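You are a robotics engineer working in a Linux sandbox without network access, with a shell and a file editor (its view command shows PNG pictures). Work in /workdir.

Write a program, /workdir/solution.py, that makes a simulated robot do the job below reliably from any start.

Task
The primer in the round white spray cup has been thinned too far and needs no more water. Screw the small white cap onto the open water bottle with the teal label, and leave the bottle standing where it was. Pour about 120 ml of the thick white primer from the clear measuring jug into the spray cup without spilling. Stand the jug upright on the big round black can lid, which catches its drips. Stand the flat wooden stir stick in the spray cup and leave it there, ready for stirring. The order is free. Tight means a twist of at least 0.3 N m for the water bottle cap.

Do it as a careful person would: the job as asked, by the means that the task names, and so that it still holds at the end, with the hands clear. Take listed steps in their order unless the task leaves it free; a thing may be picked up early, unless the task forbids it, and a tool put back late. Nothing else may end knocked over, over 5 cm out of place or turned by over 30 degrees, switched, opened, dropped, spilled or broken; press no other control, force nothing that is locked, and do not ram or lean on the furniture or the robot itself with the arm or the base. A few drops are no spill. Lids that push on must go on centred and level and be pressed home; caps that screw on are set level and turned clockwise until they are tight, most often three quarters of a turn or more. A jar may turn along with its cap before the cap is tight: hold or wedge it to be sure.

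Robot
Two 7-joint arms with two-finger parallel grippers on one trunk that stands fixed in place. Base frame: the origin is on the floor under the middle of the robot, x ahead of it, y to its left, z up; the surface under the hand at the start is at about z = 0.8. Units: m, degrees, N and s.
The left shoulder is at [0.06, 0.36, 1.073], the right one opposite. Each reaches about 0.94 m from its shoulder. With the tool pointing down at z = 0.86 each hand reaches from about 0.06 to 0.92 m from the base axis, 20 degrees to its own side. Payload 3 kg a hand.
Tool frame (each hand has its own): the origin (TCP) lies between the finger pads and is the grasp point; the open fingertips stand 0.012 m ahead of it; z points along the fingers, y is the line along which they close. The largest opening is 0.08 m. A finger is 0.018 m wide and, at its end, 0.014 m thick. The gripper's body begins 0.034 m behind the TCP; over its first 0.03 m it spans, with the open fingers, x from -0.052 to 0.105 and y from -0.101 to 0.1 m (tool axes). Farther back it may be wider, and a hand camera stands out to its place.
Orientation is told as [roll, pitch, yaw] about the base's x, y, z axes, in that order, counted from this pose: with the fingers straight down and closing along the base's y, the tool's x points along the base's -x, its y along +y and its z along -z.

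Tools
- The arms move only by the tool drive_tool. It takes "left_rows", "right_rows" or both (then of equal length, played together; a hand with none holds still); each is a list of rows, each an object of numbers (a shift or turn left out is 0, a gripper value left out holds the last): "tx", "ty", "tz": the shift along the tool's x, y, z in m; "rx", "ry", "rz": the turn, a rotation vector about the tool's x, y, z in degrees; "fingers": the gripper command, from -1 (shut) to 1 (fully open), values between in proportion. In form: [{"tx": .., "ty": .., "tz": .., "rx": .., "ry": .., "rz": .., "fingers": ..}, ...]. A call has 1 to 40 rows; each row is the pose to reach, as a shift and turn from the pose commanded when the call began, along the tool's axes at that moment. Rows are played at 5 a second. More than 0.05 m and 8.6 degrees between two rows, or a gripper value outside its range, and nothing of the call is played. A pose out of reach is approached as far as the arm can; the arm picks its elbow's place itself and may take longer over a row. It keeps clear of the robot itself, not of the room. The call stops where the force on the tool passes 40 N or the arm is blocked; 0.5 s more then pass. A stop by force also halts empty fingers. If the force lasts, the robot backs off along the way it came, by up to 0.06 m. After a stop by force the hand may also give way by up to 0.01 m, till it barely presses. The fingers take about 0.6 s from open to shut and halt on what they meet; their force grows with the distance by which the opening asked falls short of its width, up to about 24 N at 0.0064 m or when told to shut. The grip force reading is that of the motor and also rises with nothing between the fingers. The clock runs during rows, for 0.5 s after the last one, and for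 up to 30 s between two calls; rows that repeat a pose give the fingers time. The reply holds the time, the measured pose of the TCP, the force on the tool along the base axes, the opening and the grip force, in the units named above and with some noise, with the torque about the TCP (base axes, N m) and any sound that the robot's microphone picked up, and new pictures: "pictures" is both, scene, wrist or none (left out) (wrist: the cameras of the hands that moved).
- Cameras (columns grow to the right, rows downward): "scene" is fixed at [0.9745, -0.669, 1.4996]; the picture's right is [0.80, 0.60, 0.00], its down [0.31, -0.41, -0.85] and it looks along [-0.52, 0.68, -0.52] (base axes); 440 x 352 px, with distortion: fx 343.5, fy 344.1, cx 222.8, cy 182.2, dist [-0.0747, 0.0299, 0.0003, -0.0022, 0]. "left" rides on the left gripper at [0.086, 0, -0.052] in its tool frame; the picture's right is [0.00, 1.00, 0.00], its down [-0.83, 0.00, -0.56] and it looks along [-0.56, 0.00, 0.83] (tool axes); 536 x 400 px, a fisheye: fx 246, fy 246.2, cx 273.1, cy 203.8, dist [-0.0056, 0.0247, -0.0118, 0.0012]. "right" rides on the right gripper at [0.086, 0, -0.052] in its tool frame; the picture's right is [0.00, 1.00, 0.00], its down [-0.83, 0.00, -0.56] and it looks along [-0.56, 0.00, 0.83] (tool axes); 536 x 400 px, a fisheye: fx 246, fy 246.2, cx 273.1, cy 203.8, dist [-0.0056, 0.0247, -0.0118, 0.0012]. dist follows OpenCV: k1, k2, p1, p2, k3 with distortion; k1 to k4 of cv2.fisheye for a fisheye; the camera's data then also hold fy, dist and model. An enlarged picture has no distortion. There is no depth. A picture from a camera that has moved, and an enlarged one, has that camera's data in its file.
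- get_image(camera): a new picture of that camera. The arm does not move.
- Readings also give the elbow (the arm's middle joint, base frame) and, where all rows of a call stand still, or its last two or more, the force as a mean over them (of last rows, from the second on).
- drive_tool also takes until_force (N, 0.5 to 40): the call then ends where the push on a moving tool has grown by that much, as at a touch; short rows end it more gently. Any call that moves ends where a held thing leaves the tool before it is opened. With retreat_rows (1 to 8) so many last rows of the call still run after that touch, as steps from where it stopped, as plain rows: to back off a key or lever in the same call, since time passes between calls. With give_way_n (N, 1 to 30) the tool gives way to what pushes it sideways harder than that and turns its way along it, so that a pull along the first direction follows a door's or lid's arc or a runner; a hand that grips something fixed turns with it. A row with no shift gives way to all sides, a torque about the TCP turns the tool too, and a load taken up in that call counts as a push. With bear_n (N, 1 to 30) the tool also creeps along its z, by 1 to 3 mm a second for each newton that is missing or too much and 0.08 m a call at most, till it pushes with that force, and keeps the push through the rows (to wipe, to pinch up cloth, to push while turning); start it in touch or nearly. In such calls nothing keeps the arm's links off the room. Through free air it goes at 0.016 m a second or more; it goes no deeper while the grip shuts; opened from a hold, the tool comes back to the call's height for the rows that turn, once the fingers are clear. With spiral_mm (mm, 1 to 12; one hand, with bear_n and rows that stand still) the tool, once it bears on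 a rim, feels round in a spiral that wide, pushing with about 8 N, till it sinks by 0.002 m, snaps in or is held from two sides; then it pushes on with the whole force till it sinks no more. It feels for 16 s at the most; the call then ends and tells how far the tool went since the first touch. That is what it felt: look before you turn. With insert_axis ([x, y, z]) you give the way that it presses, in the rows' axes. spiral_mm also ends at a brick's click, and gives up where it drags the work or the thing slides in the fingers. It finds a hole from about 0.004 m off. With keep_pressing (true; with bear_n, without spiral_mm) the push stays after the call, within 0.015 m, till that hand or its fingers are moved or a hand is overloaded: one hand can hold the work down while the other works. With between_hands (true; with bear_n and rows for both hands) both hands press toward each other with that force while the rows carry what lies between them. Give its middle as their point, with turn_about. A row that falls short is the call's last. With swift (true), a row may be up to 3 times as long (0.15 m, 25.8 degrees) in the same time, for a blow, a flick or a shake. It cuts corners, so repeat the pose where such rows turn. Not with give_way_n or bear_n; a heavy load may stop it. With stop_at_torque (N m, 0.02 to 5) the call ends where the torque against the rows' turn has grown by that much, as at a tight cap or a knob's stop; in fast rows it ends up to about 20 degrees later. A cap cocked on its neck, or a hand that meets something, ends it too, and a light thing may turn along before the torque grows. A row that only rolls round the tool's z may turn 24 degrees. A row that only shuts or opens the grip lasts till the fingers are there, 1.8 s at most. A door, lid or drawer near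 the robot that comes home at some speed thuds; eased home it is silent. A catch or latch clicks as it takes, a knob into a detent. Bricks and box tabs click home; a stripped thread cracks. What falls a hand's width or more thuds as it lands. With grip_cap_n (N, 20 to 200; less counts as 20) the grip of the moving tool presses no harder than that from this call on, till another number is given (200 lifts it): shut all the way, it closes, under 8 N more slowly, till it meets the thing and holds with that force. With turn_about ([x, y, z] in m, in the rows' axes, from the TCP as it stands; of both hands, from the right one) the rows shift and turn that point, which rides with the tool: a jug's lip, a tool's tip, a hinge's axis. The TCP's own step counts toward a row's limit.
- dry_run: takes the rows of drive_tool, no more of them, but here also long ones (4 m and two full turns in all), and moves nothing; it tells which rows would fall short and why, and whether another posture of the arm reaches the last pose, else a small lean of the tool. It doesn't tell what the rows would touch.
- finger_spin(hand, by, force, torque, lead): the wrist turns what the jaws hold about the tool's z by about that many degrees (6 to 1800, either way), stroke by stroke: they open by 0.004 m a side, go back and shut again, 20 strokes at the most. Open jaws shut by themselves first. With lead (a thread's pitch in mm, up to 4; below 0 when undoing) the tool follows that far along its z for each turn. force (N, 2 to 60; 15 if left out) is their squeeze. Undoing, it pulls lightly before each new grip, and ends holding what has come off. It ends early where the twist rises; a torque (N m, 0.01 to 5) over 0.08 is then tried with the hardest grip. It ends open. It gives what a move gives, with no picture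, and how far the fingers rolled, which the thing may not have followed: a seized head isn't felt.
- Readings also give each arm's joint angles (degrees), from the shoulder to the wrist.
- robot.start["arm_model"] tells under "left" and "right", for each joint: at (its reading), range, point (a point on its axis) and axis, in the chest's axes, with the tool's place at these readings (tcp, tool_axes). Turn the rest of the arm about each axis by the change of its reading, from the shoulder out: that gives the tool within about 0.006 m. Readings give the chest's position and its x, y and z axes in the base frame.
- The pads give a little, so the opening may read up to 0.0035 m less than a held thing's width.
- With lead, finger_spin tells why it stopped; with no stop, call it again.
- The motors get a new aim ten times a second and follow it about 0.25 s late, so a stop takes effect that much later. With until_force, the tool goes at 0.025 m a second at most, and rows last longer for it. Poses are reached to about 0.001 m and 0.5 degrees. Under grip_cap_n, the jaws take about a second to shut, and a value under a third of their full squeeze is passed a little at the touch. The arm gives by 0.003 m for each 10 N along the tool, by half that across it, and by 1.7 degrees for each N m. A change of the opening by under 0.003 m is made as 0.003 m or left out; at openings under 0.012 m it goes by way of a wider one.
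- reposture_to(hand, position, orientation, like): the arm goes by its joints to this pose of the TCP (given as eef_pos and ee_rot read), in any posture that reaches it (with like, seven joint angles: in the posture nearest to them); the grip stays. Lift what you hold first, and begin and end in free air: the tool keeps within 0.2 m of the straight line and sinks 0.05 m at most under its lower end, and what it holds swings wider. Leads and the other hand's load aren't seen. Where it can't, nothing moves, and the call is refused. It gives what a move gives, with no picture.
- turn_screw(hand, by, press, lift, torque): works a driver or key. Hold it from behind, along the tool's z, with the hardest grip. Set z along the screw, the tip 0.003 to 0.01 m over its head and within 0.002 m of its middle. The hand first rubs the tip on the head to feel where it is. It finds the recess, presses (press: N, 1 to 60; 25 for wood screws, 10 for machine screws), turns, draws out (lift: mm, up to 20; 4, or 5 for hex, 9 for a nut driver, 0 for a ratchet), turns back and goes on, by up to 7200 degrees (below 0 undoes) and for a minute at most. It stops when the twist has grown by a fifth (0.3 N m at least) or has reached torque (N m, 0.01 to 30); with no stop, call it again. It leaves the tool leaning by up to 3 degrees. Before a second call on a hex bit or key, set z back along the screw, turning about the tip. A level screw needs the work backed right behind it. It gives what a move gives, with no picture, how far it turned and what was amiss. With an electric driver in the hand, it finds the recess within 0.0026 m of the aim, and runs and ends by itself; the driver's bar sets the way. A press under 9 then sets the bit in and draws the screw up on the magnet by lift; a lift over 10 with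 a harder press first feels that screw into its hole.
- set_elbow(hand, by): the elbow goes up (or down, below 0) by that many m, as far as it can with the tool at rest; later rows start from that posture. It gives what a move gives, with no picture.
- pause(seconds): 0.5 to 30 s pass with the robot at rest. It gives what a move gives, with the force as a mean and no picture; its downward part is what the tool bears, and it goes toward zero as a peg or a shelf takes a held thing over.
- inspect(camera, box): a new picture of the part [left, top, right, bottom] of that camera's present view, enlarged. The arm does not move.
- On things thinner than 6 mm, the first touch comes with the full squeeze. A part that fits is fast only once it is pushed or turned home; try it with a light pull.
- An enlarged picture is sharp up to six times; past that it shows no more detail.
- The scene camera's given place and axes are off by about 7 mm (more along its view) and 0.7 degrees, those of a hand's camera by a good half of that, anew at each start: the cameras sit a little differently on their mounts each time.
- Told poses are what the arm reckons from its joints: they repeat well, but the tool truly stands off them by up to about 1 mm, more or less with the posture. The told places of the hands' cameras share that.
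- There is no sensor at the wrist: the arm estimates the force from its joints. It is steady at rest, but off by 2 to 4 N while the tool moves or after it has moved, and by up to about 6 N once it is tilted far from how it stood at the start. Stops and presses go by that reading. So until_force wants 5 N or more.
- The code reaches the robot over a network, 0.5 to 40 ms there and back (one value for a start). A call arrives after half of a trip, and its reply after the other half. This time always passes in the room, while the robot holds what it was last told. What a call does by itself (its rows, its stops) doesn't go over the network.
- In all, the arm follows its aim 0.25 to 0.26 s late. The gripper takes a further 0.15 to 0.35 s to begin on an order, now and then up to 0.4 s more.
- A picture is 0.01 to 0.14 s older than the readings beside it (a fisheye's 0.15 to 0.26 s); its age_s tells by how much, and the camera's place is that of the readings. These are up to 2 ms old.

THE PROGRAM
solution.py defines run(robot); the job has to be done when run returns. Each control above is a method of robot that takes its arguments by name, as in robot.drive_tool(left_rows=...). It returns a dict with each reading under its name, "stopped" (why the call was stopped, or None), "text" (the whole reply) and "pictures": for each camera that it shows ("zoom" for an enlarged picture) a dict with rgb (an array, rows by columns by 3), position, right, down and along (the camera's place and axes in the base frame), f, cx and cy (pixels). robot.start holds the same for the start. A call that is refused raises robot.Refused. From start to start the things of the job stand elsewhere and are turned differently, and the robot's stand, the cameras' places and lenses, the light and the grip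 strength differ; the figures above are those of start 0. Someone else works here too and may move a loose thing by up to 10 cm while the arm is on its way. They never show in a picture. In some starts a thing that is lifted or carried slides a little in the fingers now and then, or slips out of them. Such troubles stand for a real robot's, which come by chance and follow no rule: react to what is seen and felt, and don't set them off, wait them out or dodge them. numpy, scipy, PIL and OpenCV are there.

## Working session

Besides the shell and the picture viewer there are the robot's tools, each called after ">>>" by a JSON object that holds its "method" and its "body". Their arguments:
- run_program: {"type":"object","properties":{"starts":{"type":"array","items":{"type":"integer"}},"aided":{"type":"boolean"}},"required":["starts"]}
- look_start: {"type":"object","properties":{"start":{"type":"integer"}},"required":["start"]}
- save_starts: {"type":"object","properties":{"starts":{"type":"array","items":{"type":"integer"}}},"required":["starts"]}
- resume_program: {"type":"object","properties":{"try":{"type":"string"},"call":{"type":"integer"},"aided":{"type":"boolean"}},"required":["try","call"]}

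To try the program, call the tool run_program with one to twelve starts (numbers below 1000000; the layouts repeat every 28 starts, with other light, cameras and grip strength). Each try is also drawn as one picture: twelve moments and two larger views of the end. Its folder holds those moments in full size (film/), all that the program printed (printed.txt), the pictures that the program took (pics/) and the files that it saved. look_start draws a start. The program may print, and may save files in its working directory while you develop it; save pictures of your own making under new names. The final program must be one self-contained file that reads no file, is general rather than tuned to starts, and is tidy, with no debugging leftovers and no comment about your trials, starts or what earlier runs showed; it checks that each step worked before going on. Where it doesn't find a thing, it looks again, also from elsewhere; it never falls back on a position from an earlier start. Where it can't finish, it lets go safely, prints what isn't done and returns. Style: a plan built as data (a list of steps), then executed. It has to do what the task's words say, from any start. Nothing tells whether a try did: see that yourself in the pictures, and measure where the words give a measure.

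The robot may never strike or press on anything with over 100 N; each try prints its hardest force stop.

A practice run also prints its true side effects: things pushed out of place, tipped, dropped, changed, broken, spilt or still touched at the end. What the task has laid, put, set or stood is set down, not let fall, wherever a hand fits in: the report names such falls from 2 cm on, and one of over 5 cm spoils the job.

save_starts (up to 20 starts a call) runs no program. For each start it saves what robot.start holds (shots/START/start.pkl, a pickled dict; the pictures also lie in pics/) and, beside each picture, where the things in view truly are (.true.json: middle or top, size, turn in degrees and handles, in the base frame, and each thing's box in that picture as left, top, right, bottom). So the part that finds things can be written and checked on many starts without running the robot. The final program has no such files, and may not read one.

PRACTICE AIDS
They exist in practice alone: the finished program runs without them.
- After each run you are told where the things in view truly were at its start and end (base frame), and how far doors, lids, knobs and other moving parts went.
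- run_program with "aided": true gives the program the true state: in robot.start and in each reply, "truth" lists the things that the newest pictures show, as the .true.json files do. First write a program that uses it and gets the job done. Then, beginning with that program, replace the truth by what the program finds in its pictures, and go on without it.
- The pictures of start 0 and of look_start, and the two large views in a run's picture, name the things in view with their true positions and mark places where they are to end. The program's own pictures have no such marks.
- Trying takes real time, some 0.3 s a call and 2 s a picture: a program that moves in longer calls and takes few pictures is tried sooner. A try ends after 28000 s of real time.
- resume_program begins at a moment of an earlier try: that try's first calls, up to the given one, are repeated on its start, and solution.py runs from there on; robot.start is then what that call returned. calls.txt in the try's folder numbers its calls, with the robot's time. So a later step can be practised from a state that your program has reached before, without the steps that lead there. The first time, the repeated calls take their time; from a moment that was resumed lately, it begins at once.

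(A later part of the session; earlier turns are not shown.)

```bash
cd /workdir && ls -la . parts dev runs | head -100 && wc -l parts/*.py && cat dev/build.sh
```

```text
.:
total 100
drwxr-xr-x  9 agent agent  4096 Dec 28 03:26 .
drwxr-xr-x 22 root  root   4096 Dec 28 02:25 ..
drwxr-xr-x  2 agent agent  4096 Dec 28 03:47 __pycache__
drwxr-xr-x  2 agent agent  4096 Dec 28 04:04 dev
drwxr-xr-x  2 agent agent  4096 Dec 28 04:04 parts
drwxr-xr-x  2 agent agent  4096 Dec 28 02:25 pics
drwxr-xr-x 27 agent agent  4096 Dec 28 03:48 runs
drwxr-xr-x 42 agent agent  4096 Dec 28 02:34 shots
-rw-r--r--  1 agent agent 57844 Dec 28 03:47 solution.py
drwxr-xr-x  3 agent agent  4096 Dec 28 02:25 start0

dev:
total 33308
drwxr-xr-x 2 agent agent    4096 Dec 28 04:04 .
drwxr-xr-x 9 agent agent    4096 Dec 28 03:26 ..
-rwxr-xr-x 1 agent agent     136 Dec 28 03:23 build.sh
-rw-r--r-- 1 agent agent    1167 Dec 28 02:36 e1.py
-rw-r--r-- 1 agent agent    1886 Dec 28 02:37 e2.py
-rw-r--r-- 1 agent agent    1072 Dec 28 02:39 e3.py
-rw-r--r-- 1 agent agent    1648 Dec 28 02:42 e4.py
-rw-r--r-- 1 agent agent    2858 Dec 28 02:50 e5.py
-rw-r--r-- 1 agent agent    2682 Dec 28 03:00 e6.py
-rw-r--r-- 1 agent agent    1931 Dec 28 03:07 e7.py
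-rw-r--r-- 1 agent agent    3798 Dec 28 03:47 hooks.py
-rw-r--r-- 1 agent agent    3970 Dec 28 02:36 lib0.py
-rw-r--r-- 1 agent agent    1885 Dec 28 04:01 load.py
-rw-r--r-- 1 agent agent     511 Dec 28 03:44 logs.py
-rw-r--r-- 1 agent agent 3998527 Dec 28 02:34 m_left_0.png
-rw-r--r-- 1 agent agent 4012496 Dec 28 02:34 m_left_12.png
-rw-r--r-- 1 agent agent 3974469 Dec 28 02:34 m_left_24.png
-rw-r--r-- 1 agent agent 3944397 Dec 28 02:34 m_right_0.png
-rw-r--r-- 1 agent agent 3852985 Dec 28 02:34 m_right_12.png
-rw-r--r-- 1 agent agent 3857894 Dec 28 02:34 m_right_24.png
-rw-r--r-- 1 agent agent 2964224 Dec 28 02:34 m_scene_0.png
-rw-r--r-- 1 agent agent 3041005 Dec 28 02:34 m_scene_12.png
-rw-r--r-- 1 agent agent 2941055 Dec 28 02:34 m_scene_24.png
-rwxr-xr-x 1 agent agent      65 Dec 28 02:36 mk.sh
-rw-r--r-- 1 agent agent     731 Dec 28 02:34 mont.py
-rw-r--r-- 1 agent agent     554 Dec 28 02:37 mp.py
-rw-r--r-- 1 agent agent    1442 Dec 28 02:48 reach.py
-rw-r--r-- 1 agent agent     564 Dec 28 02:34 summ.py
-rw-r--r-- 1 agent agent    1159 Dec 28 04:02 t_a.py
-rw-r--r-- 1 agent agent     627 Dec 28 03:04 t_cal.py
-rw-r--r-- 1 agent agent     958 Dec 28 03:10 t_hand.py
-rw-r--r-- 1 agent agent    2099 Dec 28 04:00 t_ik.py
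-rw-r--r-- 1 agent agent    1373 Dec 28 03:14 t_jug.py
-rw-r--r-- 1 agent agent    2519 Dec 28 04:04 t_plan.py
-rw-r--r-- 1 agent agent    1579 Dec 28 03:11 t_prof.py
-rw-r--r-- 1 agent agent     366 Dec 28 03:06 t_show.py
-rw-r--r-- 1 agent agent    1482 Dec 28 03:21 t_spot.py
-rw-r--r-- 1 agent agent     478 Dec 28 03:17 t_stick0.py
-rw-r--r-- 1 agent agent  768602 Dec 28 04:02 v.png
-rw-r--r-- 1 agent agent  607288 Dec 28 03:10 v2.png
-rw-r--r-- 1 agent agent    2535 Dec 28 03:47 x1.py

parts:
total 88
drwxr-xr-x 2 agent agent  4096 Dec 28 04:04 .
drwxr-xr-x 9 agent agent  4096 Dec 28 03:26 ..
-rw-r--r-- 1 agent agent  2694 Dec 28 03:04 10_geometry.py
-rw-r--r-- 1 agent agent  6333 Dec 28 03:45 20_view.py
-rw-r--r-- 1 agent agent 15295 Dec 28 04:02 30_find.py
-rw-r--r-- 1 agent agent  8414 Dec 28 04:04 40_reach.py
-rw-r--r-- 1 agent agent   965 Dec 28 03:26 45_liquid.py
-rw-r--r-- 1 agent agent  4215 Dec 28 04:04 50_rig.py
-rw-r--r-- 1 agent agent 21173 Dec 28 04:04 60_job.py
-rw-r--r-- 1 agent agent   441 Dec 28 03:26 90_run.py

runs:
total 108
drwxr-xr-x 27 agent agent 4096 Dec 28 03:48 .
drwxr-xr-x  9 agent agent 4096 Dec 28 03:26 ..
drwxr-xr-x  4 agent agent 4096 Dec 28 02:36 003_start0
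drwxr-xr-x  4 agent agent 4096 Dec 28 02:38 004_start1
drwxr-xr-x  4 agent agent 4096 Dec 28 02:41 005_start0
drwxr-xr-x  4 agent agent 4096 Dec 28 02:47 006_start0
drwxr-xr-x  4 agent agent 4096 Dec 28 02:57 007_start5
drwxr-xr-x  4 agent agent 4096 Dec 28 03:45 008_start0
drwxr-xr-x  4 agent agent 4096 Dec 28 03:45 008_start1
drwxr-xr-x  4 agent agent 4096 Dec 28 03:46 008_start10
drwxr-xr-x  4 agent agent 4096 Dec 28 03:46 008_start11
drwxr-xr-x  4 agent agent 4096 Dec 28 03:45 008_start2
drwxr-xr-x  4 agent agent 4096 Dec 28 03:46 008_start3
drwxr-xr-x  4 agent agent 4096 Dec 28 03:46 008_start4
drwxr-xr-x  4 agent agent 4096 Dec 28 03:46 008_start5
drwxr-xr-x  4 agent agent 4096 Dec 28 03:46 008_start6
drwxr-xr-x  4 agent agent 4096 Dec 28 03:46 008_start7
drwxr-xr-x  4 agent agent 4096 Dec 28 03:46 008_start8
drwxr-xr-x  4 agent agent 4096 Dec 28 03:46 008_start9
drwxr-xr-x  4 agent agent 4096 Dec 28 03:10 009_start4
drwxr-xr-x  4 agent agent 4096 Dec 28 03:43 010_start5
drwxr-xr-x  4 agent agent 4096 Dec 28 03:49 011_start0
drwxr-xr-x  4 agent agent 4096 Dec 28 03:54 011_start1
drwxr-xr-x  4 agent agent 4096 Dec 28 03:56 011_start14
drwxr-xr-x  4 agent agent 4096 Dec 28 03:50 011_start2
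drwxr-xr-x  4 agent agent 4096 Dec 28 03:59 011_start21
drwxr-xr-x  4 agent agent 4096 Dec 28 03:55 011_start9
   90 parts/10_geometry.py
  126 parts/20_view.py
  314 parts/30_find.py
  174 parts/40_reach.py
   26 parts/45_liquid.py
   87 parts/50_rig.py
  397 parts/60_job.py
   18 parts/90_run.py
 1232 total
#!/bin/bash
# build.sh [extra files...] -> solution.py
cd /workdir; cat parts/*.py "$@" > solution.py; python -m py_compile solution.py
```

```bash
cd /workdir && cat parts/00*.py parts/10_geometry.py parts/20_view.py
```

```text
import itertools
import math
from collections import namedtuple

import cv2
import numpy as np
from scipy import ndimage, optimize
from scipy.spatial.transform import Rotation

# ----------------------------------------------------------------------------- geometry

X, Y, Z = np.eye(3)
DOWN = np.diag([-1.0, 1.0, -1.0])       # the tool's axes with the fingers straight down
BENCH = 0.80


class Trouble(Exception):
    """A step did not work out; the message says what was seen or felt."""


def unit(v):
    v = np.asarray(v, float)
    return v / np.linalg.norm(v, axis=-1, keepdims=True)


def turn(axis, degrees):
    return Rotation.from_rotvec(unit(axis) * math.radians(degrees)).as_matrix()


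def heading(degrees):
    """Level unit vectors for one or many azimuths."""
    a = np.radians(degrees)
    return np.stack([np.cos(a), np.sin(a), np.zeros_like(a)], -1)


def azimuth(v):
    return math.degrees(math.atan2(v[1], v[0]))


def wrap(degrees):
    return (degrees + 180.0) % 360.0 - 180.0


def at(place, z):
    return np.array([place[0], place[1], z], float)


def apart(a, b):
    """The level distance between two places."""
    return math.hypot(a[0] - b[0], a[1] - b[1])


class Pose:
    """A rigid frame: its origin p and its axes as the columns of R."""

    def __init__(self, p=(0, 0, 0), R=np.eye(3)):
        self.p, self.R = np.asarray(p, float), np.asarray(R, float)

    def __matmul__(self, other):
        if isinstance(other, Pose):
            return Pose(self.p + self.R @ other.p, self.R @ other.R)
        return np.asarray(other, float) @ self.R.T + self.p

    def __add__(self, shift):
        return Pose(self.p + shift, self.R)

    def inverse(self):
        return Pose(-self.R.T @ self.p, self.R.T)

    def nudged(self, step):
        """This frame after a shift (m) and a turn (rad) along its own axes."""
        return self @ Pose(step[:3], Rotation.from_rotvec(step[3:]).as_matrix())

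    def turn_to(self, other):
        """The rotation vector (degrees, own axes) that leads to the other frame."""
        return Rotation.from_matrix(self.R.T @ other.R).as_rotvec(degrees=True)

    def gap(self, other):
        """Distance (m) and angle (degrees) to the other frame."""
        return np.linalg.norm(other.p - self.p), np.linalg.norm(self.turn_to(other))

    def toward(self, other, share):
        part = Rotation.from_rotvec(self.turn_to(other) * share, degrees=True).as_matrix()
        return Pose(self.p + (other.p - self.p) * share, self.R @ part)


def tool_axes(yaw, lean=0.0):
    """Fingers down, leaning `lean` degrees toward the azimuth `yaw`, with the camera behind them."""
    return turn(Z, yaw) @ turn(Y, -lean) @ DOWN


# ----------------------------------------------------------------------------- pictures

class View:
    """A picture with its camera; `mount` corrects the told place of a hand's camera."""

    def __init__(self, picture, tool=None, opening=0.08, mount=np.zeros(6)):
        self.rgb = np.asarray(picture["rgb"], np.float32)
        axes = np.column_stack([picture[k] for k in ("right", "down", "along")])
        self.told = Pose(picture["position"], Rotation.from_matrix(axes).as_matrix())
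        self.pose = self.told.nudged(mount)
        self.focal = np.array([picture["f"], picture.get("fy", picture["f"])])
        self.centre = np.array([picture["cx"], picture["cy"]]) - 0.5      # counted from the first pixel's middle
        self.model, self.dist = picture.get("model"), picture.get("dist")
        self.tool, self.opening = tool, opening
        self.clear = self._clear_pixels()
        self.pale = blur(self.rgb[..., 1:].mean(-1), 0.8)      # green and blue set white off from wood best
        self._tones = {}

    def project(self, points):
        x, y, z = np.moveaxis((np.asarray(points, float) - self.pose.p) @ self.pose.R, -1, 0)
        k = self.dist
        if self.model == "fisheye":
            r = np.hypot(x, y) + 1e-12
            t = np.minimum(np.arctan2(r, z), 1.5)
            gain = t * np.polyval([k[3], k[2], k[1], k[0], 1], t * t) / r
            a, b = x * gain, y * gain
        else:
            z = np.maximum(z, 1e-4)
            a, b = x / z, y / z
            if self.model == "radial":
                r2 = np.minimum(a * a + b * b, 1.5)
                gain = np.polyval([k[4], k[1], k[0], 1], r2)
                a, b = (a * gain + 2 * k[2] * a * b + k[3] * (r2 + 2 * a * a),
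                        b * gain + 2 * k[3] * a * b + k[2] * (r2 + 2 * b * b))
        return np.stack([a, b], -1) * self.focal + self.centre

    def _clear_pixels(self):
        """1 where neither the hand's own parts nor the rim of the lens are in the way."""
        height, width = self.rgb.shape[:2]
        clear = np.zeros((height, width), np.uint8)
        clear[2:-2, 2:-2] = 1
        if self.model == "fisheye":
            v, u = np.mgrid[:height, :width]
            clear[np.hypot(u - self.centre[0], v - self.centre[1]) > 0.485 * width] = 0
        if self.tool is None:
            return clear
        half = self.opening / 2
        boxes = [((-0.03, 0.022), (y, y + 0.02), (-0.06, -0.033)) for y in np.arange(-0.1, 0.09, 0.02)]
        for side in (-1, 1):
            boxes.append(((-0.011, 0.011), (side * (half - 0.002), side * (half + 0.016)), (-0.014, 0.014)))
            boxes.append(((-0.013, 0.013), (side * (half + 0.002), side * (half + 0.028)), (-0.034, -0.008)))
        for box in boxes:
            corners = self.project(self.tool @ np.array(list(itertools.product(*box))))
            cv2.fillConvexPoly(clear, cv2.convexHull(np.clip(corners, -9000, 9000).astype(np.int32)), 0)
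        return clear

    def read(self, image, pixels):
        """Values of an image of this view's size at these pixels; 0 outside."""
        flat = np.clip(pixels, -9, 9000).reshape(-1, 2).astype(np.float32)
        padded = np.zeros((-(-len(flat) // 1024) * 1024, 2), np.float32)
        padded[:len(flat)] = flat
        values = cv2.remap(image, padded.reshape(-1, 1024, 2), None, cv2.INTER_LINEAR)
        return values.reshape(len(padded), *image.shape[2:])[:len(flat)].reshape(pixels.shape[:-1] + image.shape[2:])

    def tones(self, reach):
        """Log colours, smoothed for comparing pixels that lie `reach` to each side of an edge."""
        if reach not in self._tones:
            self._tones[reach] = np.log(blur(self.rgb, 0.4 * reach) + 15)
        return self._tones[reach]

    def sample(self, points):
        """The colours at these points of the room, and whether the view shows them."""
        pixels = self.project(points)
        return self.read(self.rgb, pixels), self.read(self.clear, pixels) > 0


def grid(x_range, y_range, step, z=BENCH):
    x, y = np.meshgrid(np.arange(*x_range, step), np.arange(*y_range, step), indexing="ij")
    return np.stack([x, y, np.full_like(x, z)], -1)


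def blur(image, sigma):
    return cv2.GaussianBlur(np.asarray(image, np.float32), (0, 0), sigma)


def woodiness(rgb):
    return (rgb[..., 0] - rgb[..., 2]) / (rgb[..., 0] + 10)


def calibrate(views):
    """The correction of one camera's mount that makes the bench's grain agree in all its views."""
    step = 0.002
    points = grid((0.2, 0.9), (-0.75, 0.75), step)
    mount = np.zeros(6)
    prior = np.diag(1 / np.array([0.005] * 3 + [0.01] * 3) ** 2)
    for sigma in (3.0, 3.0, 2.0, 2.0, 1.2, 1.2, 1.0, 1.0):
        layers = []
        for view in views:
            view.pose = view.told.nudged(mount)
            rgb, seen = view.sample(points)
            ray = points - view.pose.p
            wood = seen & (woodiness(cv2.blur(rgb, (3, 3))) > 0.15) & (unit(ray)[..., 2] < -0.55)
            grey = np.log(rgb[..., 1] + rgb[..., 2] + 20)
            fine, broad = (blur(grey * wood, s) / (blur(wood, s) + 1e-6) for s in (sigma, 3 * sigma + 1))
            grain = fine - broad
            grain /= np.sqrt(blur(grain * grain * wood, 10) / (blur(wood, 10) + 1e-6)) + 0.005
            gx, gy = np.gradient(grain, step)
            pull = np.stack([gx, gy, -(gx * ray[..., 0] + gy * ray[..., 1]) / ray[..., 2]], -1)
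            slope = -np.concatenate([pull @ view.pose.R, np.cross(ray, pull) @ view.pose.R], -1)
            layers.append((grain, slope, blur(wood, 2 + sigma) > 0.97))
        normal, push, agreement = prior.copy(), -prior @ mount, []
        for (grain_a, slope_a, ok_a), (grain_b, slope_b, ok_b) in itertools.combinations(layers, 2):
            both = ok_a & ok_b
            error, slope = (grain_a - grain_b)[both], (slope_a - slope_b)[both]
            local = blur((grain_a - grain_b) ** 2 * both, 6)[both]
            weight = 0.05 / (0.1 + local + error ** 2)
            normal += (slope.T * weight) @ slope
            push -= slope.T @ (weight * error)
            agreement.append(error)
        mount = mount + np.linalg.solve(normal, push)
    for view in views:
        view.pose = view.told.nudged(mount)
    errors = np.abs(np.concatenate(agreement))
    return mount, len(errors) > 3000 and np.median(errors) < 0.5
cat: 'parts/00*.py': No such file or directory
```

```bash
cd /workdir && cat parts/30_find.py
```

```text
# ----------------------------------------------------------------------------- finding things

# Round things as (radius, height) along their outside, from the foot up.
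PROFILES = {
    "cup": [(0.0677 - 4.8 * (h - 0.038) ** 2, h) for h in np.linspace(0.002, 0.104, 18)] + [(0.0388, 0.118)],
    "bottle": [(0.027, 0.0), (0.0305, 0.008), (0.031, 0.075), (0.031, 0.125), (0.0295, 0.14), (0.0255, 0.158),
               (0.0165, 0.184), (0.015, 0.202)],
    "jug": [(0.048, 0.003), (0.0512, 0.048)],        # the primer in it, which is all that stands out
    "can": [(0.083, 0.0), (0.084, 0.188)],
    "lid": [(0.084, 0.0), (0.084, 0.007)],
    "cap": [(0.015, 0.0), (0.015, 0.01)],
}
CUP_MOUTH, CUP_TOP = 0.0325, BENCH + 0.119
BOTTLE_TOP = BENCH + 0.199
STICK_LENGTH = 0.305
# Half the stick's width along its length, from the painted paddle's tip to the grip's end.
STICK_WIDTHS = [(0.0, 0.014), (0.212, 0.014), (0.232, 0.0108), (0.252, 0.0108), (0.272, 0.014), (0.305, 0.014)]
JUG_TOP, SPOUT_TIP = 0.145, 0.072
WORK_AREA = ((0.12, 1.02), (-0.62, 0.6))


def silhouette(eye, feet, profile, count):
    """The outlines, seen from `eye`, of a round thing that stands at each of `feet`."""
    r, z = np.transpose(profile)
    feet = np.asarray(feet, float)[..., None, :]
    sight = feet + z.mean() * Z - eye
    distance = np.linalg.norm(sight, axis=-1, keepdims=True)
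    sight = sight / distance
    across = unit(np.cross(sight, Z) + 1e-9 * X)
    a = np.radians((np.arange(count) + 0.5) * 360 / count)[:, None]
    around = across * np.cos(a) + np.cross(sight, across) * np.sin(a)
    spread = 0.0
    for _ in range(3):
        normal = around - spread * sight
        level = np.hypot(normal[..., :1], normal[..., 1:2]) + 1e-9
        reach = level * r + normal[..., 2:] * (z - z.mean())
        spread = reach.max(-1, keepdims=True) / distance
    best = reach.argmax(-1)[..., None]
    return feet + normal / level * r[best] * (X + Y) + z[best] * Z


def circle(centre, radius, count=72):
    return np.asarray(centre, float)[..., None, :] + radius * heading(np.arange(count) * 360 / count)


def edge_steps(view, outline, reach, parts=1, closed=True):
    """Log colours just inside and just outside an outline, and the visible length (px) of each piece."""
    pixels = view.project(outline)
    edge = np.roll(pixels, -1, -2) - pixels
    sense = np.sign((pixels[..., 0] * edge[..., 1] - pixels[..., 1] * edge[..., 0]).sum(-1))
    if not closed:
        pixels, edge = pixels[..., :-1, :], edge[..., :-1, :]
    length = np.linalg.norm(edge, axis=-1) + 1e-9
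    out = np.stack([edge[..., 1], -edge[..., 0]], -1) * (sense[..., None] / length)[..., None]
    shares = (np.arange(parts) + 0.5) / parts
    middle = np.concatenate([pixels + s * edge for s in shares], -2)
    out, length = np.concatenate([out] * parts, -2), np.concatenate([length] * parts, -1)
    tones = view.tones(reach)
    seen = view.read(view.clear, middle) > 0
    return view.read(tones, middle - reach * out), view.read(tones, middle + reach * out), length * seen, length


def teal(tone):
    return (tone[..., 1] + tone[..., 2]) / 2 - tone[..., 0]


def whiter(inside, outside):
    neutral = np.exp(-(np.ptp(inside, axis=-1) / 0.45) ** 2)
    return np.tanh((inside - outside)[..., 1:].mean(-1) / 0.25) * neutral


def paler(inside, outside):
    return np.tanh((inside - outside)[..., 1:].mean(-1) / 0.25)


def darker(inside, outside):
    return np.tanh((outside - inside).mean(-1) / 0.7)


def bluer(inside, outside):
    return np.tanh((teal(inside) - teal(outside)) / 0.3)


def greener(inside, outside):
    return darker(inside, outside) * (0.5 + 0.5 * np.tanh((inside[..., 1] - inside[..., 0]) / 0.15))


CUES = {"cup": whiter, "jug": whiter, "cap": whiter, "lid": darker, "bottle": bluer, "can": greener}


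def evidence(views, outline_in, cue, reach, parts=1):
    """How well (-1 to 1) an outline stands out, over the views that show it."""
    total = weight = 0.0
    for view in views:
        inside, outside, seen, length = edge_steps(view, outline_in(view), reach, parts)
        size = np.minimum(length.sum(-1) / parts / 100, 1.5) / length.sum(-1)
        total = total + (cue(inside, outside) * seen).sum(-1) * size
        weight = weight + seen.sum(-1) * size
    return total / (weight + 0.12 * len(views) ** 0.5)


def climb(score, start, steps, tolerance=0.03):
    """The parameters near `start` at which the score peaks, and the score there."""
    start, steps = np.asarray(start, float), np.asarray(steps, float)
    simplex = np.vstack([np.zeros(len(start)), np.eye(len(start))])
    best = optimize.minimize(lambda v: -score(start + v * steps), simplex[0], method="Nelder-Mead",
                             options={"initial_simplex": simplex, "xatol": tolerance, "fatol": 1e-3})
    return start + best.x * steps, -best.fun


def peaks(scores, places, count, spacing):
    """The best few places that lie at least `spacing` apart."""
    scores, places, found = scores.ravel().copy(), places.reshape(-1, 3), []
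    for _ in range(count):
        found.append(places[scores.argmax()])
        scores[np.linalg.norm(places - found[-1], axis=1) < spacing] = -np.inf
    return found


def spot(views, name, area=WORK_AREA, taken=()):
    """The foot of a round thing within an area and its evidence; `taken` lists (place, radius) to leave out."""
    profile, cue = PROFILES[name], CUES[name]
    small, parts = name == "cap", 3 if name in ("bottle", "can") else 1
    step = 0.005 if small else 0.01
    scale = max(1.0, min(v.focal[0] for v in views) / 250)

    def score(feet, count, reach, parts):
        return evidence(views, lambda v: silhouette(v.pose.p, feet, profile, count), cue, reach * scale, parts)

    feet = grid(*area, step)
    scores = score(feet, 6 if small else 12, 2.5 if small else 3.5, 1)
    for place, radius in taken:
        scores[np.hypot(*np.moveaxis((feet - place)[..., :2], -1, 0)) < radius] = -1
    tries = [climb(lambda xy: score(at(xy, BENCH), 36, 2.0, parts), foot[:2], [step / 2] * 2, 0.1)
             for foot in peaks(scores, feet, 4, 0.03)]
    xy, strength = max(tries, key=lambda t: t[1])
    return Pose(at(xy, BENCH)), strength


def snap(views, outline_in, start, slack, spans=(8, 4, 2, 2), sign=1):
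    """Fit an outline to the nearest edges that are brighter inside (darker with sign -1).

    `outline_in(view, parameters)` gives its points; `slack` is how far each parameter may be off.
    Returns the parameters and the share of the visible outline that lies on such an edge.
    """
    fit, slack = np.array(start, float), np.asarray(slack, float)
    share = 0.0
    for span in spans:
        offsets = np.arange(-span - 1, span + 1.01, 0.5)
        slopes, misses, weights = [], [], []
        for view in views:
            pixels = view.project(outline_in(view, fit))
            along = np.roll(pixels, -1, 0) - np.roll(pixels, 1, 0)
            sense = np.sign(np.sum(pixels[:, 0] * along[:, 1] - pixels[:, 1] * along[:, 0]))
            out = sense * unit(np.stack([along[:, 1], -along[:, 0]], -1) + 1e-9)
            probes = pixels[:, None] + offsets[:, None] * out[:, None]
            tone = view.read(view.pale, probes)
            fall = sign * (tone[:, :-2] - tone[:, 2:]) / (tone.mean(1, keepdims=True) + 15)
            rank = np.arange(len(pixels))
            best = 1 + (fall * np.exp(-0.5 * (offsets[1:-1] / span) ** 2))[:, 1:-1].argmax(1)
            before, peak, after = (fall[rank, best + k] for k in (-1, 0, 1))
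            bend = np.minimum(before + after - 2 * peak, -1e-6)
            miss = offsets[1:-1][best] + 0.5 * np.clip(0.5 * (before - after) / bend, -1, 1)
            seen = view.read(view.clear, probes).all(1)
            moved = [view.project(outline_in(view, fit + 0.01 * step)) - pixels for step in np.diag(slack)]
            slopes.append(100 * np.einsum("pnk,nk->np", np.array(moved), out)[seen])
            misses.append(miss[seen])
            weights.append(np.clip(peak[seen] / 0.04 - 0.3, 0, 1))
        slope, miss, weight = (np.concatenate(part) for part in (slopes, misses, weights))
        if len(miss) < 12:
            return fit, 0.0
        step = np.zeros(len(fit))
        for width in np.geomspace(span, max(0.15 * span, 0.5), 8):
            trust = weight / (1 + ((miss - slope @ step) / width) ** 2) ** 2
            step = np.linalg.solve((slope.T * trust) @ slope + np.eye(len(fit)),
                                   slope.T @ (trust * miss) - (fit - start) / slack)
        fit += step * slack
        share = np.mean((np.abs(miss - slope @ step) < 1.0) & (weight > 0.4))
    return fit, share


def densify(corners, spacing):
    """Points at about this spacing along a closed polygon."""
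    corners = np.asarray(corners, float)
    return np.concatenate([np.linspace(a, b, max(1, round(np.linalg.norm(b - a) / spacing)), endpoint=False)
                           for a, b in zip(corners, np.roll(corners, -1, 0))])


def lying(x, y, yaw, z=BENCH):
    return Pose((x, y, z), turn(Z, yaw))


def yaw_of(pose):
    return azimuth(pose.R[:, 0])


STICK_OUTLINE = densify([(x, -w, 0.003) for x, w in STICK_WIDTHS] + [(x, w, 0.003) for x, w in STICK_WIDTHS[::-1]], 0.004)


def spot_stick(views, area=WORK_AREA):
    """The stick on the bench (origin at the paddle's tip, x toward the grip) and its evidence."""
    step = 0.004
    points = grid(*[(low - 0.16, high + 0.16) for low, high in area], step)
    layers = []
    for view in views:
        rgb, seen = view.sample(points)
        seen &= unit(points - view.pose.p)[..., 2] < -0.45
        layers.append((np.log(blur(rgb[..., 1:].mean(-1), 0.7) + 15), ndimage.binary_erosion(seen, iterations=2)))
    tries = []
    for yaw in range(0, 180, 5):
        along, across = heading(yaw)[:2], heading(yaw + 90)[:2] * 0.024 / step
        line = np.zeros((73, 73), np.float32)
        cv2.line(line, *(tuple(np.rint(36 + k * along[::-1]).astype(int)) for k in (-36, 36)), 1)
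        total, count = 0.0, 0.5
        for tone, seen in layers:
            sides = [np.roll(tone, np.rint(k * across).astype(int), (0, 1)) for k in (-1, 1)]
            total, count = total + np.clip(tone - np.maximum(*sides), -0.1, 0.3) * seen, count + seen
        ridge = cv2.filter2D((total / count).astype(np.float32), -1, line / line.sum())[40:-40, 40:-40]
        tries.append((ridge.max(), yaw, points[40:-40, 40:-40].reshape(-1, 3)[ridge.argmax()]))
    tries.sort(key=lambda t: -t[0])
    others = [t for t in tries if abs(wrap(2 * (t[1] - tries[0][1]))) > 40]
    scale = max(1.0, min(v.focal[0] for v in views) / 250)
    centred = STICK_OUTLINE - STICK_LENGTH / 2 * X

    def score(fit):
        return evidence(views, lambda v: lying(*fit) @ centred, paler, 2.0 * scale)

    starts = [(*(middle + shift * heading(yaw))[:2], yaw)
              for _, yaw, middle in (tries[0], others[0]) for shift in (-0.04, -0.015, 0, 0.015, 0.04)]
    fit, strength = max((climb(score, start, (0.004, 0.004, 2), 0.1) for start in starts), key=lambda t: t[1])
    ends = []
    for end in (1, -1):
        samples = [view.sample(lying(*fit) @ (end * np.linspace(0.03, 0.14, 12)[:, None] * X)) for view in views]
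        ends.append(np.median(np.concatenate([woodiness(rgb)[seen] for rgb, seen in samples] + [[0]])))
    return lying(fit[0], fit[1], fit[2] + 180 * (ends[0] < ends[1])) @ Pose(-STICK_LENGTH / 2 * X), strength


def fit_stick(views, guess):
    fit, share = snap(views, lambda v, p: lying(*p) @ STICK_OUTLINE, (*guess.p[:2], yaw_of(guess)), (0.01, 0.01, 3))
    return lying(*fit), share


def fit_round(views, name, guess):
    """The exact foot of a round thing near `guess`."""
    fit, share = snap(views, lambda v, p: silhouette(v.pose.p, at(p, guess.p[2]), PROFILES[name], 120),
                      guess.p[:2], (0.01, 0.01), (16, 8, 4, 2, 2), -1 if name == "lid" else 1)
    return Pose(at(fit, guess.p[2]), guess.R), share


def bore(height):
    """The jug's inner radius at this height above its foot."""
    return 0.0482 + 0.066 * height


def fit_primer(view, guess):
    """The jug's foot and the primer's height in it, from a view straight down into the jug."""
    def surface(_, p):
        return circle((p[0], p[1], guess.p[2] + p[2]), bore(p[2]), 180)

    tries = [snap([view], surface, (*guess.p[:2], level), (0.02, 0.02, 0.05), (24, 12, 6, 3, 2))
             for level in (0.025, 0.05, 0.075)]
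    fit, share = max(tries, key=lambda t: t[1])
    return at(fit, guess.p[2]), fit[2], share


SPOUT_EDGE = densify([(0.051, -0.0325, JUG_TOP), (0.06, -0.021, JUG_TOP), (0.068, -0.01, JUG_TOP), (SPOUT_TIP, 0, JUG_TOP),
                      (0.068, 0.01, JUG_TOP), (0.06, 0.021, JUG_TOP), (0.051, 0.0325, JUG_TOP)], 0.002)[:-32]
HANDLE_EDGE = densify([(-0.064, 0.0105, 0.134), (-0.09, 0.0105, 0.132), (-0.099, 0, 0.128), (-0.09, -0.0105, 0.132),
                       (-0.064, -0.0105, 0.134)], 0.002)[:-10]


def fit_spout(view, foot):
    """The azimuth of the jug's spout, by the faint edges of spout and handle, and by how much it beats others."""
    yaws = np.arange(0, 360, 1.0)
    frames = Rotation.from_euler("z", yaws[:, None], degrees=True).as_matrix()
    reach = max(1.0, view.focal[0] / 400)
    scores = 0.0
    for edge in (SPOUT_EDGE, HANDLE_EDGE):
        inside, outside, seen, _ = edge_steps(view, foot + np.einsum("aij,nj->ani", frames, edge), reach, closed=False)
        contrast = np.tanh(np.abs(inside - outside).mean(-1) / 0.15)
        scores = scores + (contrast * seen).sum(-1) / (seen.sum(-1) + 10)
    scores = ndimage.gaussian_filter1d(scores, 1.0, mode="wrap")
    best = yaws[scores.argmax()]
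    return best, scores.max() - scores[np.abs(wrap(yaws - best)) > 25].max()


def fit_neck(view, guess, squeeze=X):
    """The bottle's foot, by the dark ring of its open neck seen from above; a grip along `squeeze` makes it oval."""
    def ring(centre, radius, oval, count):
        spokes = circle((0, 0, 0), radius, count)
        return np.asarray(centre)[..., None, :] + spokes * (1 + oval / 2) - 1.5 * oval * np.outer(spokes @ squeeze, squeeze)

    x, y = guess.p[:2]
    centres = grid((x - 0.012, x + 0.012), (y - 0.012, y + 0.012), 0.0005, BOTTLE_TOP).reshape(-1, 3)
    tries = []
    for oval in (0, 0.04, 0.08, 0.12):
        inside, line, outside = (np.log(view.read(view.pale, view.project(ring(centres, r, oval, 24))) + 15)
                                 for r in (0.0104, 0.0121, 0.0138))
        dark = (np.tanh((inside - line) / 0.2) + np.tanh((outside - line) / 0.2)).mean(-1)
        tries.append((dark.max(), (*centres[dark.argmax(), :2], 0.0114, oval)))
    fit, share = snap([view], lambda v, p: ring(at(p, BOTTLE_TOP), p[2], p[3], 90), max(tries)[1],
                      (0.002, 0.002, 0.0004, 0.04), (8, 6, 4, 2))
    return Pose(at(fit, BENCH)), share


def fit_held_cap(views):
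    """The middle of the held cap's open end in the tool's frame, as seen by that hand's camera."""
    def outline(view, p):
        cap = view.tool @ Pose(p, DOWN)
        return cap @ silhouette(cap.inverse() @ view.pose.p, (0, 0, 0), PROFILES["cap"], 120)

    tries = [snap(views, outline, (0, 0, depth), (0.003, 0.001, 0.003), (20, 10, 5, 3)) for depth in (0.010, 0.013, 0.016, 0.019)]
    return max(tries, key=lambda t: t[1])
```

```bash
cd /workdir && cat parts/40_reach.py parts/45_liquid.py parts/50_rig.py
```

```text
# ----------------------------------------------------------------------------- reach and clearance

SIDES = {"left": 1, "right": -1}
OTHER = {"left": "right", "right": "left"}
WRIST = np.array([0, 0, -0.207])                 # the wrist's middle on the tool's axis
CAMERA = np.array([0.086, 0, -0.052])
CEILING = BENCH + 0.225                          # above everything that stands on the bench

# Things as upright cylinders: (offset along the thing's x, radius, height).
BULK = {
    "cup": [(0, 0.068, 0.075), (0, 0.06, 0.092), (0, 0.052, 0.106), (0, 0.042, 0.12)],
    "bottle": [(0, 0.031, 0.145), (0, 0.028, 0.165), (0, 0.022, 0.18), (0, 0.016, 0.203)],
    "jug": [(0, 0.06, 0.145), (0.052, 0.02, 0.145), (-0.072, 0.012, 0.139), (-0.09, 0.012, 0.137)],
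    "can": [(0, 0.09, 0.19)],
    "lid": [(0, 0.084, 0.009)],
    "cap": [(0, 0.015, 0.01)],
    "stick": [(x, 0.015, 0.004) for x in np.linspace(0.014, 0.291, 16)],
}


def shoulder(hand):
    return np.array([0.06, 0.36 * SIDES[hand], 1.073])


def spare_reach(hand, tool):
    """How much farther the arm could stretch than this pose asks."""
    way = shoulder(hand) - tool @ WRIST
    along = way @ tool.R[:, 2]
    return 0.719 - math.hypot(along, np.linalg.norm(way - along * tool.R[:, 2]) - 0.088)


def wrist_roll(hand, tool):
    """The tool's yaw, counted on within the last joint's travel, and how far it is from that travel's middle."""
    z = tool.R[:, 2]
    upright = turn(np.cross(z, -Z) + 1e-9 * X, math.degrees(math.acos(np.clip(-z[2], -1, 1))))
    middle = azimuth(tool.p - shoulder(hand)) - 45 * SIDES[hand]
    off = wrap(azimuth(-(upright @ tool.R[:, 0])) - middle)
    return middle + off, off


def box_points(*ranges, spacing=0.011):
    """Points over the faces of a box."""
    axes = [np.linspace(low, high, 1 + math.ceil(abs(high - low) / spacing)) for low, high in ranges]
    return np.array([p for p in itertools.product(*axes) if any(v in r for v, r in zip(p, ranges))])


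def tube_points(radius, low, high, spacing=0.02):
    return circle(np.linspace(low, high, 1 + math.ceil((high - low) / spacing))[:, None] * Z, radius, 20).reshape(-1, 3)


HAND_BODY = np.concatenate([
    box_points((-0.02, 0.02), (-0.102, 0.102), (-0.103, -0.034), spacing=0.014),
    box_points((-0.053, -0.03), (-0.016, 0.016), (-0.078, -0.04)),
    box_points((0.075, 0.108), (-0.013, 0.013), (-0.085, -0.048)),
    box_points((0.02, 0.075), (-0.013, 0.013), (-0.11, -0.08), spacing=0.02),
    box_points((-0.03, 0.03), (-0.09, 0.104), (-0.148, -0.106), spacing=0.025),
    tube_points(0.048, -0.28, -0.105)])
JUG_BODY = np.concatenate([circle(h * Z, bore(h) + 0.002, 28) for h in np.linspace(0, JUG_TOP, 9)]
                          + [box_points((-0.101, -0.087), (-0.011, 0.011), (0.035, 0.138)), [(SPOUT_TIP, 0, JUG_TOP)]])


def finger_points(opening):
    half = opening / 2
    finger = np.concatenate([box_points((-0.009, 0.009), (half, half + 0.014), (-0.008, 0.012)),
                             box_points((-0.011, 0.011), (half + 0.006, half + 0.027), (-0.034, -0.01))])
    return np.concatenate([finger, finger * (1, -1, 1)])


def hand_points(opening):
    return np.concatenate([HAND_BODY, finger_points(opening)])


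def clearance(things, points, but=()):
    """The least gap between points (or balls, with a radius each) and the things not named in `but`."""
    least = 1.0
    for name, pose in things.items():
        if name not in but:
            offset, radius, height = np.transpose(BULK[name])
            axes = pose @ (offset[:, None] * X)
            out = np.hypot(points[:, :1] - axes[:, 0], points[:, 1:2] - axes[:, 1]) - radius
            up = points[:, 2:3] - axes[:, 2] - height
            gaps = np.where((out > 0) & (up > 0), np.hypot(out, up), np.maximum(out, up))
            least = min(least, (gaps - points[:, 3:].sum(1, keepdims=True)).min())
    return least


HAND_BALLS = np.array([(0, y, -0.068, 0.042) for y in (-0.07, -0.025, 0.025, 0.07)]
                      + [(0.09, 0, -0.066, 0.028), (-0.04, 0, -0.06, 0.026), (0, 0, -0.13, 0.05),
                         (0, -0.06, -0.127, 0.04), (0, 0.065, -0.127, 0.04)])


class Arm:
    """An arm's joints, which follow the tool with the least motion, as the robot's do."""

    def __init__(self, model, chest):
        self.zero = np.radians(model["at"])
        self.low, self.high = np.radians(model["range"]).T
        self.points, self.axes = chest @ model["point"], unit(model["axis"]) @ chest.R.T
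        self.tool = chest @ Pose(model["tcp"], Rotation.from_matrix(np.transpose(model["tool_axes"])).as_matrix())

    def frames(self, joints):
        """A point on each joint's axis, those axes, and the tool."""
        turns = Rotation.from_rotvec(self.axes * (joints - self.zero)[:, None]).as_matrix()
        p, R, points, axes = np.zeros(3), np.eye(3), np.empty((7, 3)), np.empty((7, 3))
        for k in range(7):
            points[k], axes[k], R = p + R @ self.points[k], R @ self.axes[k], R @ turns[k]
            p = points[k] - R @ self.points[k]
        return points, axes, Pose(p, R) @ self.tool

    def track(self, joints, goal):
        """The joints after a short step of the tool to `goal`, or None where they cannot follow."""
        for _ in range(8):
            points, axes, tool = self.frames(joints)
            miss = np.concatenate([goal.p - tool.p, 0.5 * np.cross(tool.R.T, goal.R.T).sum(0)])
            if np.abs(miss).max() < 0.0015:
                return joints
            slope = np.hstack([np.cross(axes, tool.p - points), axes]).T
            for _ in range(2):
                step = slope.T @ np.linalg.solve(slope @ slope.T + 1e-4 * np.eye(6), miss)
                stuck = ((joints >= self.high) & (step > 0)) | ((joints <= self.low) & (step < 0))
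                if not stuck.any():
                    break
                slope[:, stuck] = 0
            joints = np.clip(joints + step * min(1.0, 0.3 / np.abs(step).max()), self.low, self.high)
        return None

    def balls(self, joints):
        """The arm's links and then its hand as balls (x, y, z, radius)."""
        points, axes, tool = self.frames(joints)
        elbow, wrist, side = points[3], points[4], -axes[5]
        fore = axes[4] * np.sign(axes[4] @ (elbow - wrist))
        links = [(*(points[1] + (points[2] - points[1]) * share), 0.07) for share in (0.3, 0.6, 0.9)]
        links += [(*(elbow + aside * axes[3]), 0.062) for aside in (-0.05, 0.05)]
        links += [(*(wrist + back * fore + aside * side), radius) for back, aside, radius in
                  ((0.33, 0, 0.06), (0.24, 0, 0.06), (0.17, 0.045, 0.055), (0.085, 0.08, 0.04), (0, 0.075, 0.056), (0, 0, 0.055))]
        links += [(*(tool @ (depth * Z)), 0.05) for depth in (-0.19, -0.24)]
        return np.vstack([links, np.column_stack([tool @ HAND_BALLS[:, :3], HAND_BALLS[:, 3]])])


def sweep(hand, start, goal, stride=0.16, swing=25):
    """Poses from start to goal that turn the way the wrist can; a plain yaw keeps what is held level."""
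    yaw = wrist_roll(hand, goal)[0] - wrist_roll(hand, start)[0]
    rest = Pose(goal.p, turn(Z, -yaw) @ goal.R)
    shift, angle = start.gap(rest)
    count = 1 + int(max(shift / stride, (abs(yaw) + angle) / swing))
    steps = [(share, start.toward(rest, share)) for share in np.arange(1, count + 1) / count]
    return [Pose(pose.p, turn(Z, yaw * share) @ pose.R) for share, pose in steps]


def paced(start, waypoints, pace=1.0):
    """The way through the waypoints in steps that fit a row; a lower pace makes them shorter."""
    steps = []
    for here, there in zip([start, *waypoints], waypoints):
        shift, angle = here.gap(there)
        count = math.ceil(max(shift / 0.042, angle / 7.5) / pace - 0.01)
        steps += [here.toward(there, (k + 1) / count) for k in range(count)]
    return steps


def raised(pose, points, floor=CEILING):
    """The pose, lifted if need be so that all these points of the tool are above the floor."""
    return pose + max(0.0, floor - (pose @ points)[:, 2].min()) * Z


def route(hand, start, goal, points, floor=CEILING):
    """Waypoints that go up, across above the floor, and down again."""
    first, last = raised(start, points, floor), raised(goal, points, floor)
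    return [first] + [raised(pose, points, floor) for pose in sweep(hand, first, last)] + [goal]


def rest_pose(hand):
    return Pose((0.34, 0.54 * SIDES[hand], 1.24), DOWN)


# ----------------------------------------------------------------------------- primer in the jug

JUG_FLOOR = 0.003
LIP = 0.0578            # how far from the jug's axis the primer runs over


def millilitres(level):
    """What the upright jug holds up to this height."""
    low, high = bore(JUG_FLOOR), bore(level)
    return 1e6 * math.pi * (level - JUG_FLOOR) * (low * low + low * high + high * high) / 3


def kept_at(tilt):
    """What stays in the jug (ml) when it is tilted this far toward its spout."""
    heights = np.linspace(JUG_FLOOR, JUG_TOP, 300)
    radius = bore(heights)
    shore = np.clip((LIP - (JUG_TOP - heights) / math.tan(math.radians(tilt))) / radius, -1, 1)
    wet = radius ** 2 * (np.arccos(shore) - shore * np.sqrt(1 - shore ** 2))
    return 1e6 * wet.mean() * (JUG_TOP - JUG_FLOOR)


def tilt_keeping(volume):
    tilts = np.arange(88.0, 20.0, -0.5)
    return float(np.interp(volume, [kept_at(tilt) for tilt in tilts], tilts))


# ----------------------------------------------------------------------------- the robot

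class Rig:
    """The robot with its latest readings, moved by poses in the base frame."""

    def __init__(self, robot):
        self.robot, self.state = robot, robot.start
        self.mount = {hand: np.zeros(6) for hand in SIDES}
        self.lens = {hand: View(robot.start["pictures"][hand], self.tool(hand)) for hand in SIDES}
        chest = Pose(robot.start["chest position"], np.transpose(robot.start["chest axes"]))
        self.arms = {hand: Arm(robot.start["arm_model"][hand], chest) for hand in SIDES}

    def call(self, name, **arguments):
        try:
            reply = getattr(self.robot, name)(**arguments)
        except self.robot.Refused as refusal:
            raise Trouble(f"{name} was refused: {refusal}") from refusal
        if "left_eef_pos" in reply:
            self.state = reply
        return reply

    def tool(self, hand):
        angles = Rotation.from_euler("xyz", self.state[f"{hand}_ee_rot"], degrees=True)
        return Pose(self.state[f"{hand}_eef_pos"], angles.as_matrix() @ DOWN)

    def opening(self, hand):
        return self.state[f"{hand}_width"]

    def joints(self, hand):
        return np.radians(self.state[f"{hand}_joint angles"])

    def rows(self, hand, poses, opening=None):
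        now, rows = self.tool(hand), []
        for pose in poses:
            values = (*((pose.p - now.p) @ now.R), *now.turn_to(pose))
            rows.append(dict(zip(("tx", "ty", "tz", "rx", "ry", "rz"), map(float, values))))
            if opening is not None:
                rows[-1]["fingers"] = float(np.clip(opening / 0.04 - 1, -1, 1))
        return rows

    def can_follow(self, hand, waypoints):
        reply = self.call("dry_run", **{f"{hand}_rows": self.rows(hand, waypoints[:40])})
        return not any("fall short" in key for key in reply)

    def follow(self, paths, pace=1.0, opening=None, settle=2, **options):
        """Lead each hand through its waypoints; returns why the move stopped early, or None."""
        steps = {hand: paced(self.tool(hand), waypoints, pace) for hand, waypoints in paths.items()}
        total = max(1, settle + max(map(len, steps.values())))
        for hand, poses in steps.items():
            poses += [paths[hand][-1]] * (total - len(poses))
        for first in range(0, total, 40):
            rows = {f"{hand}_rows": self.rows(hand, poses[first:first + 40], opening) for hand, poses in steps.items()}
            stopped = self.call("drive_tool", **rows, **options)["stopped"]
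            if stopped:
                return stopped
        return None

    def move(self, hand, waypoints, **options):
        """Follow the waypoints and check that the hand got there."""
        stopped = self.follow({hand: waypoints}, **options)
        shift, angle = self.tool(hand).gap(waypoints[-1])
        if stopped or shift > 0.006 or angle > 3:
            raise Trouble(f"the {hand} hand ended {shift:.3f} m and {angle:.0f} degrees off its goal: {stopped}")

    def grip(self, hand, opening):
        """Drive the fingers to this opening; returns the opening they reach."""
        self.call("drive_tool", **{f"{hand}_rows": self.rows(hand, [self.tool(hand)] * 3, opening)})
        return self.opening(hand)

    def view(self, hand, picture):
        return View(picture, self.tool(hand), self.opening(hand), self.mount[hand])

    def look(self, hand):
        return self.view(hand, self.call("get_image", camera=hand)["pictures"][hand])

    def zoom(self, hand, centre, radius):
        """An enlarged picture of a ball of this radius."""
        lens = self.lens[hand]
        ball = centre + radius * np.concatenate([np.eye(3), -np.eye(3), unit(list(itertools.product((-1, 1), repeat=3)))])
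        pixels = lens.project(lens.tool @ self.tool(hand).inverse() @ ball)
        size = np.array(lens.rgb.shape[1::-1])
        side = np.clip(np.ptp(pixels, axis=0).max(), 60, 300)
        corner = np.clip((pixels.min(0) + pixels.max(0) - side) / 2, 0, size - side)
        box = [int(v) for v in (*corner, *(corner + side))]
        return self.view(hand, self.call("inspect", camera=hand, box=box)["pictures"]["zoom"])
```

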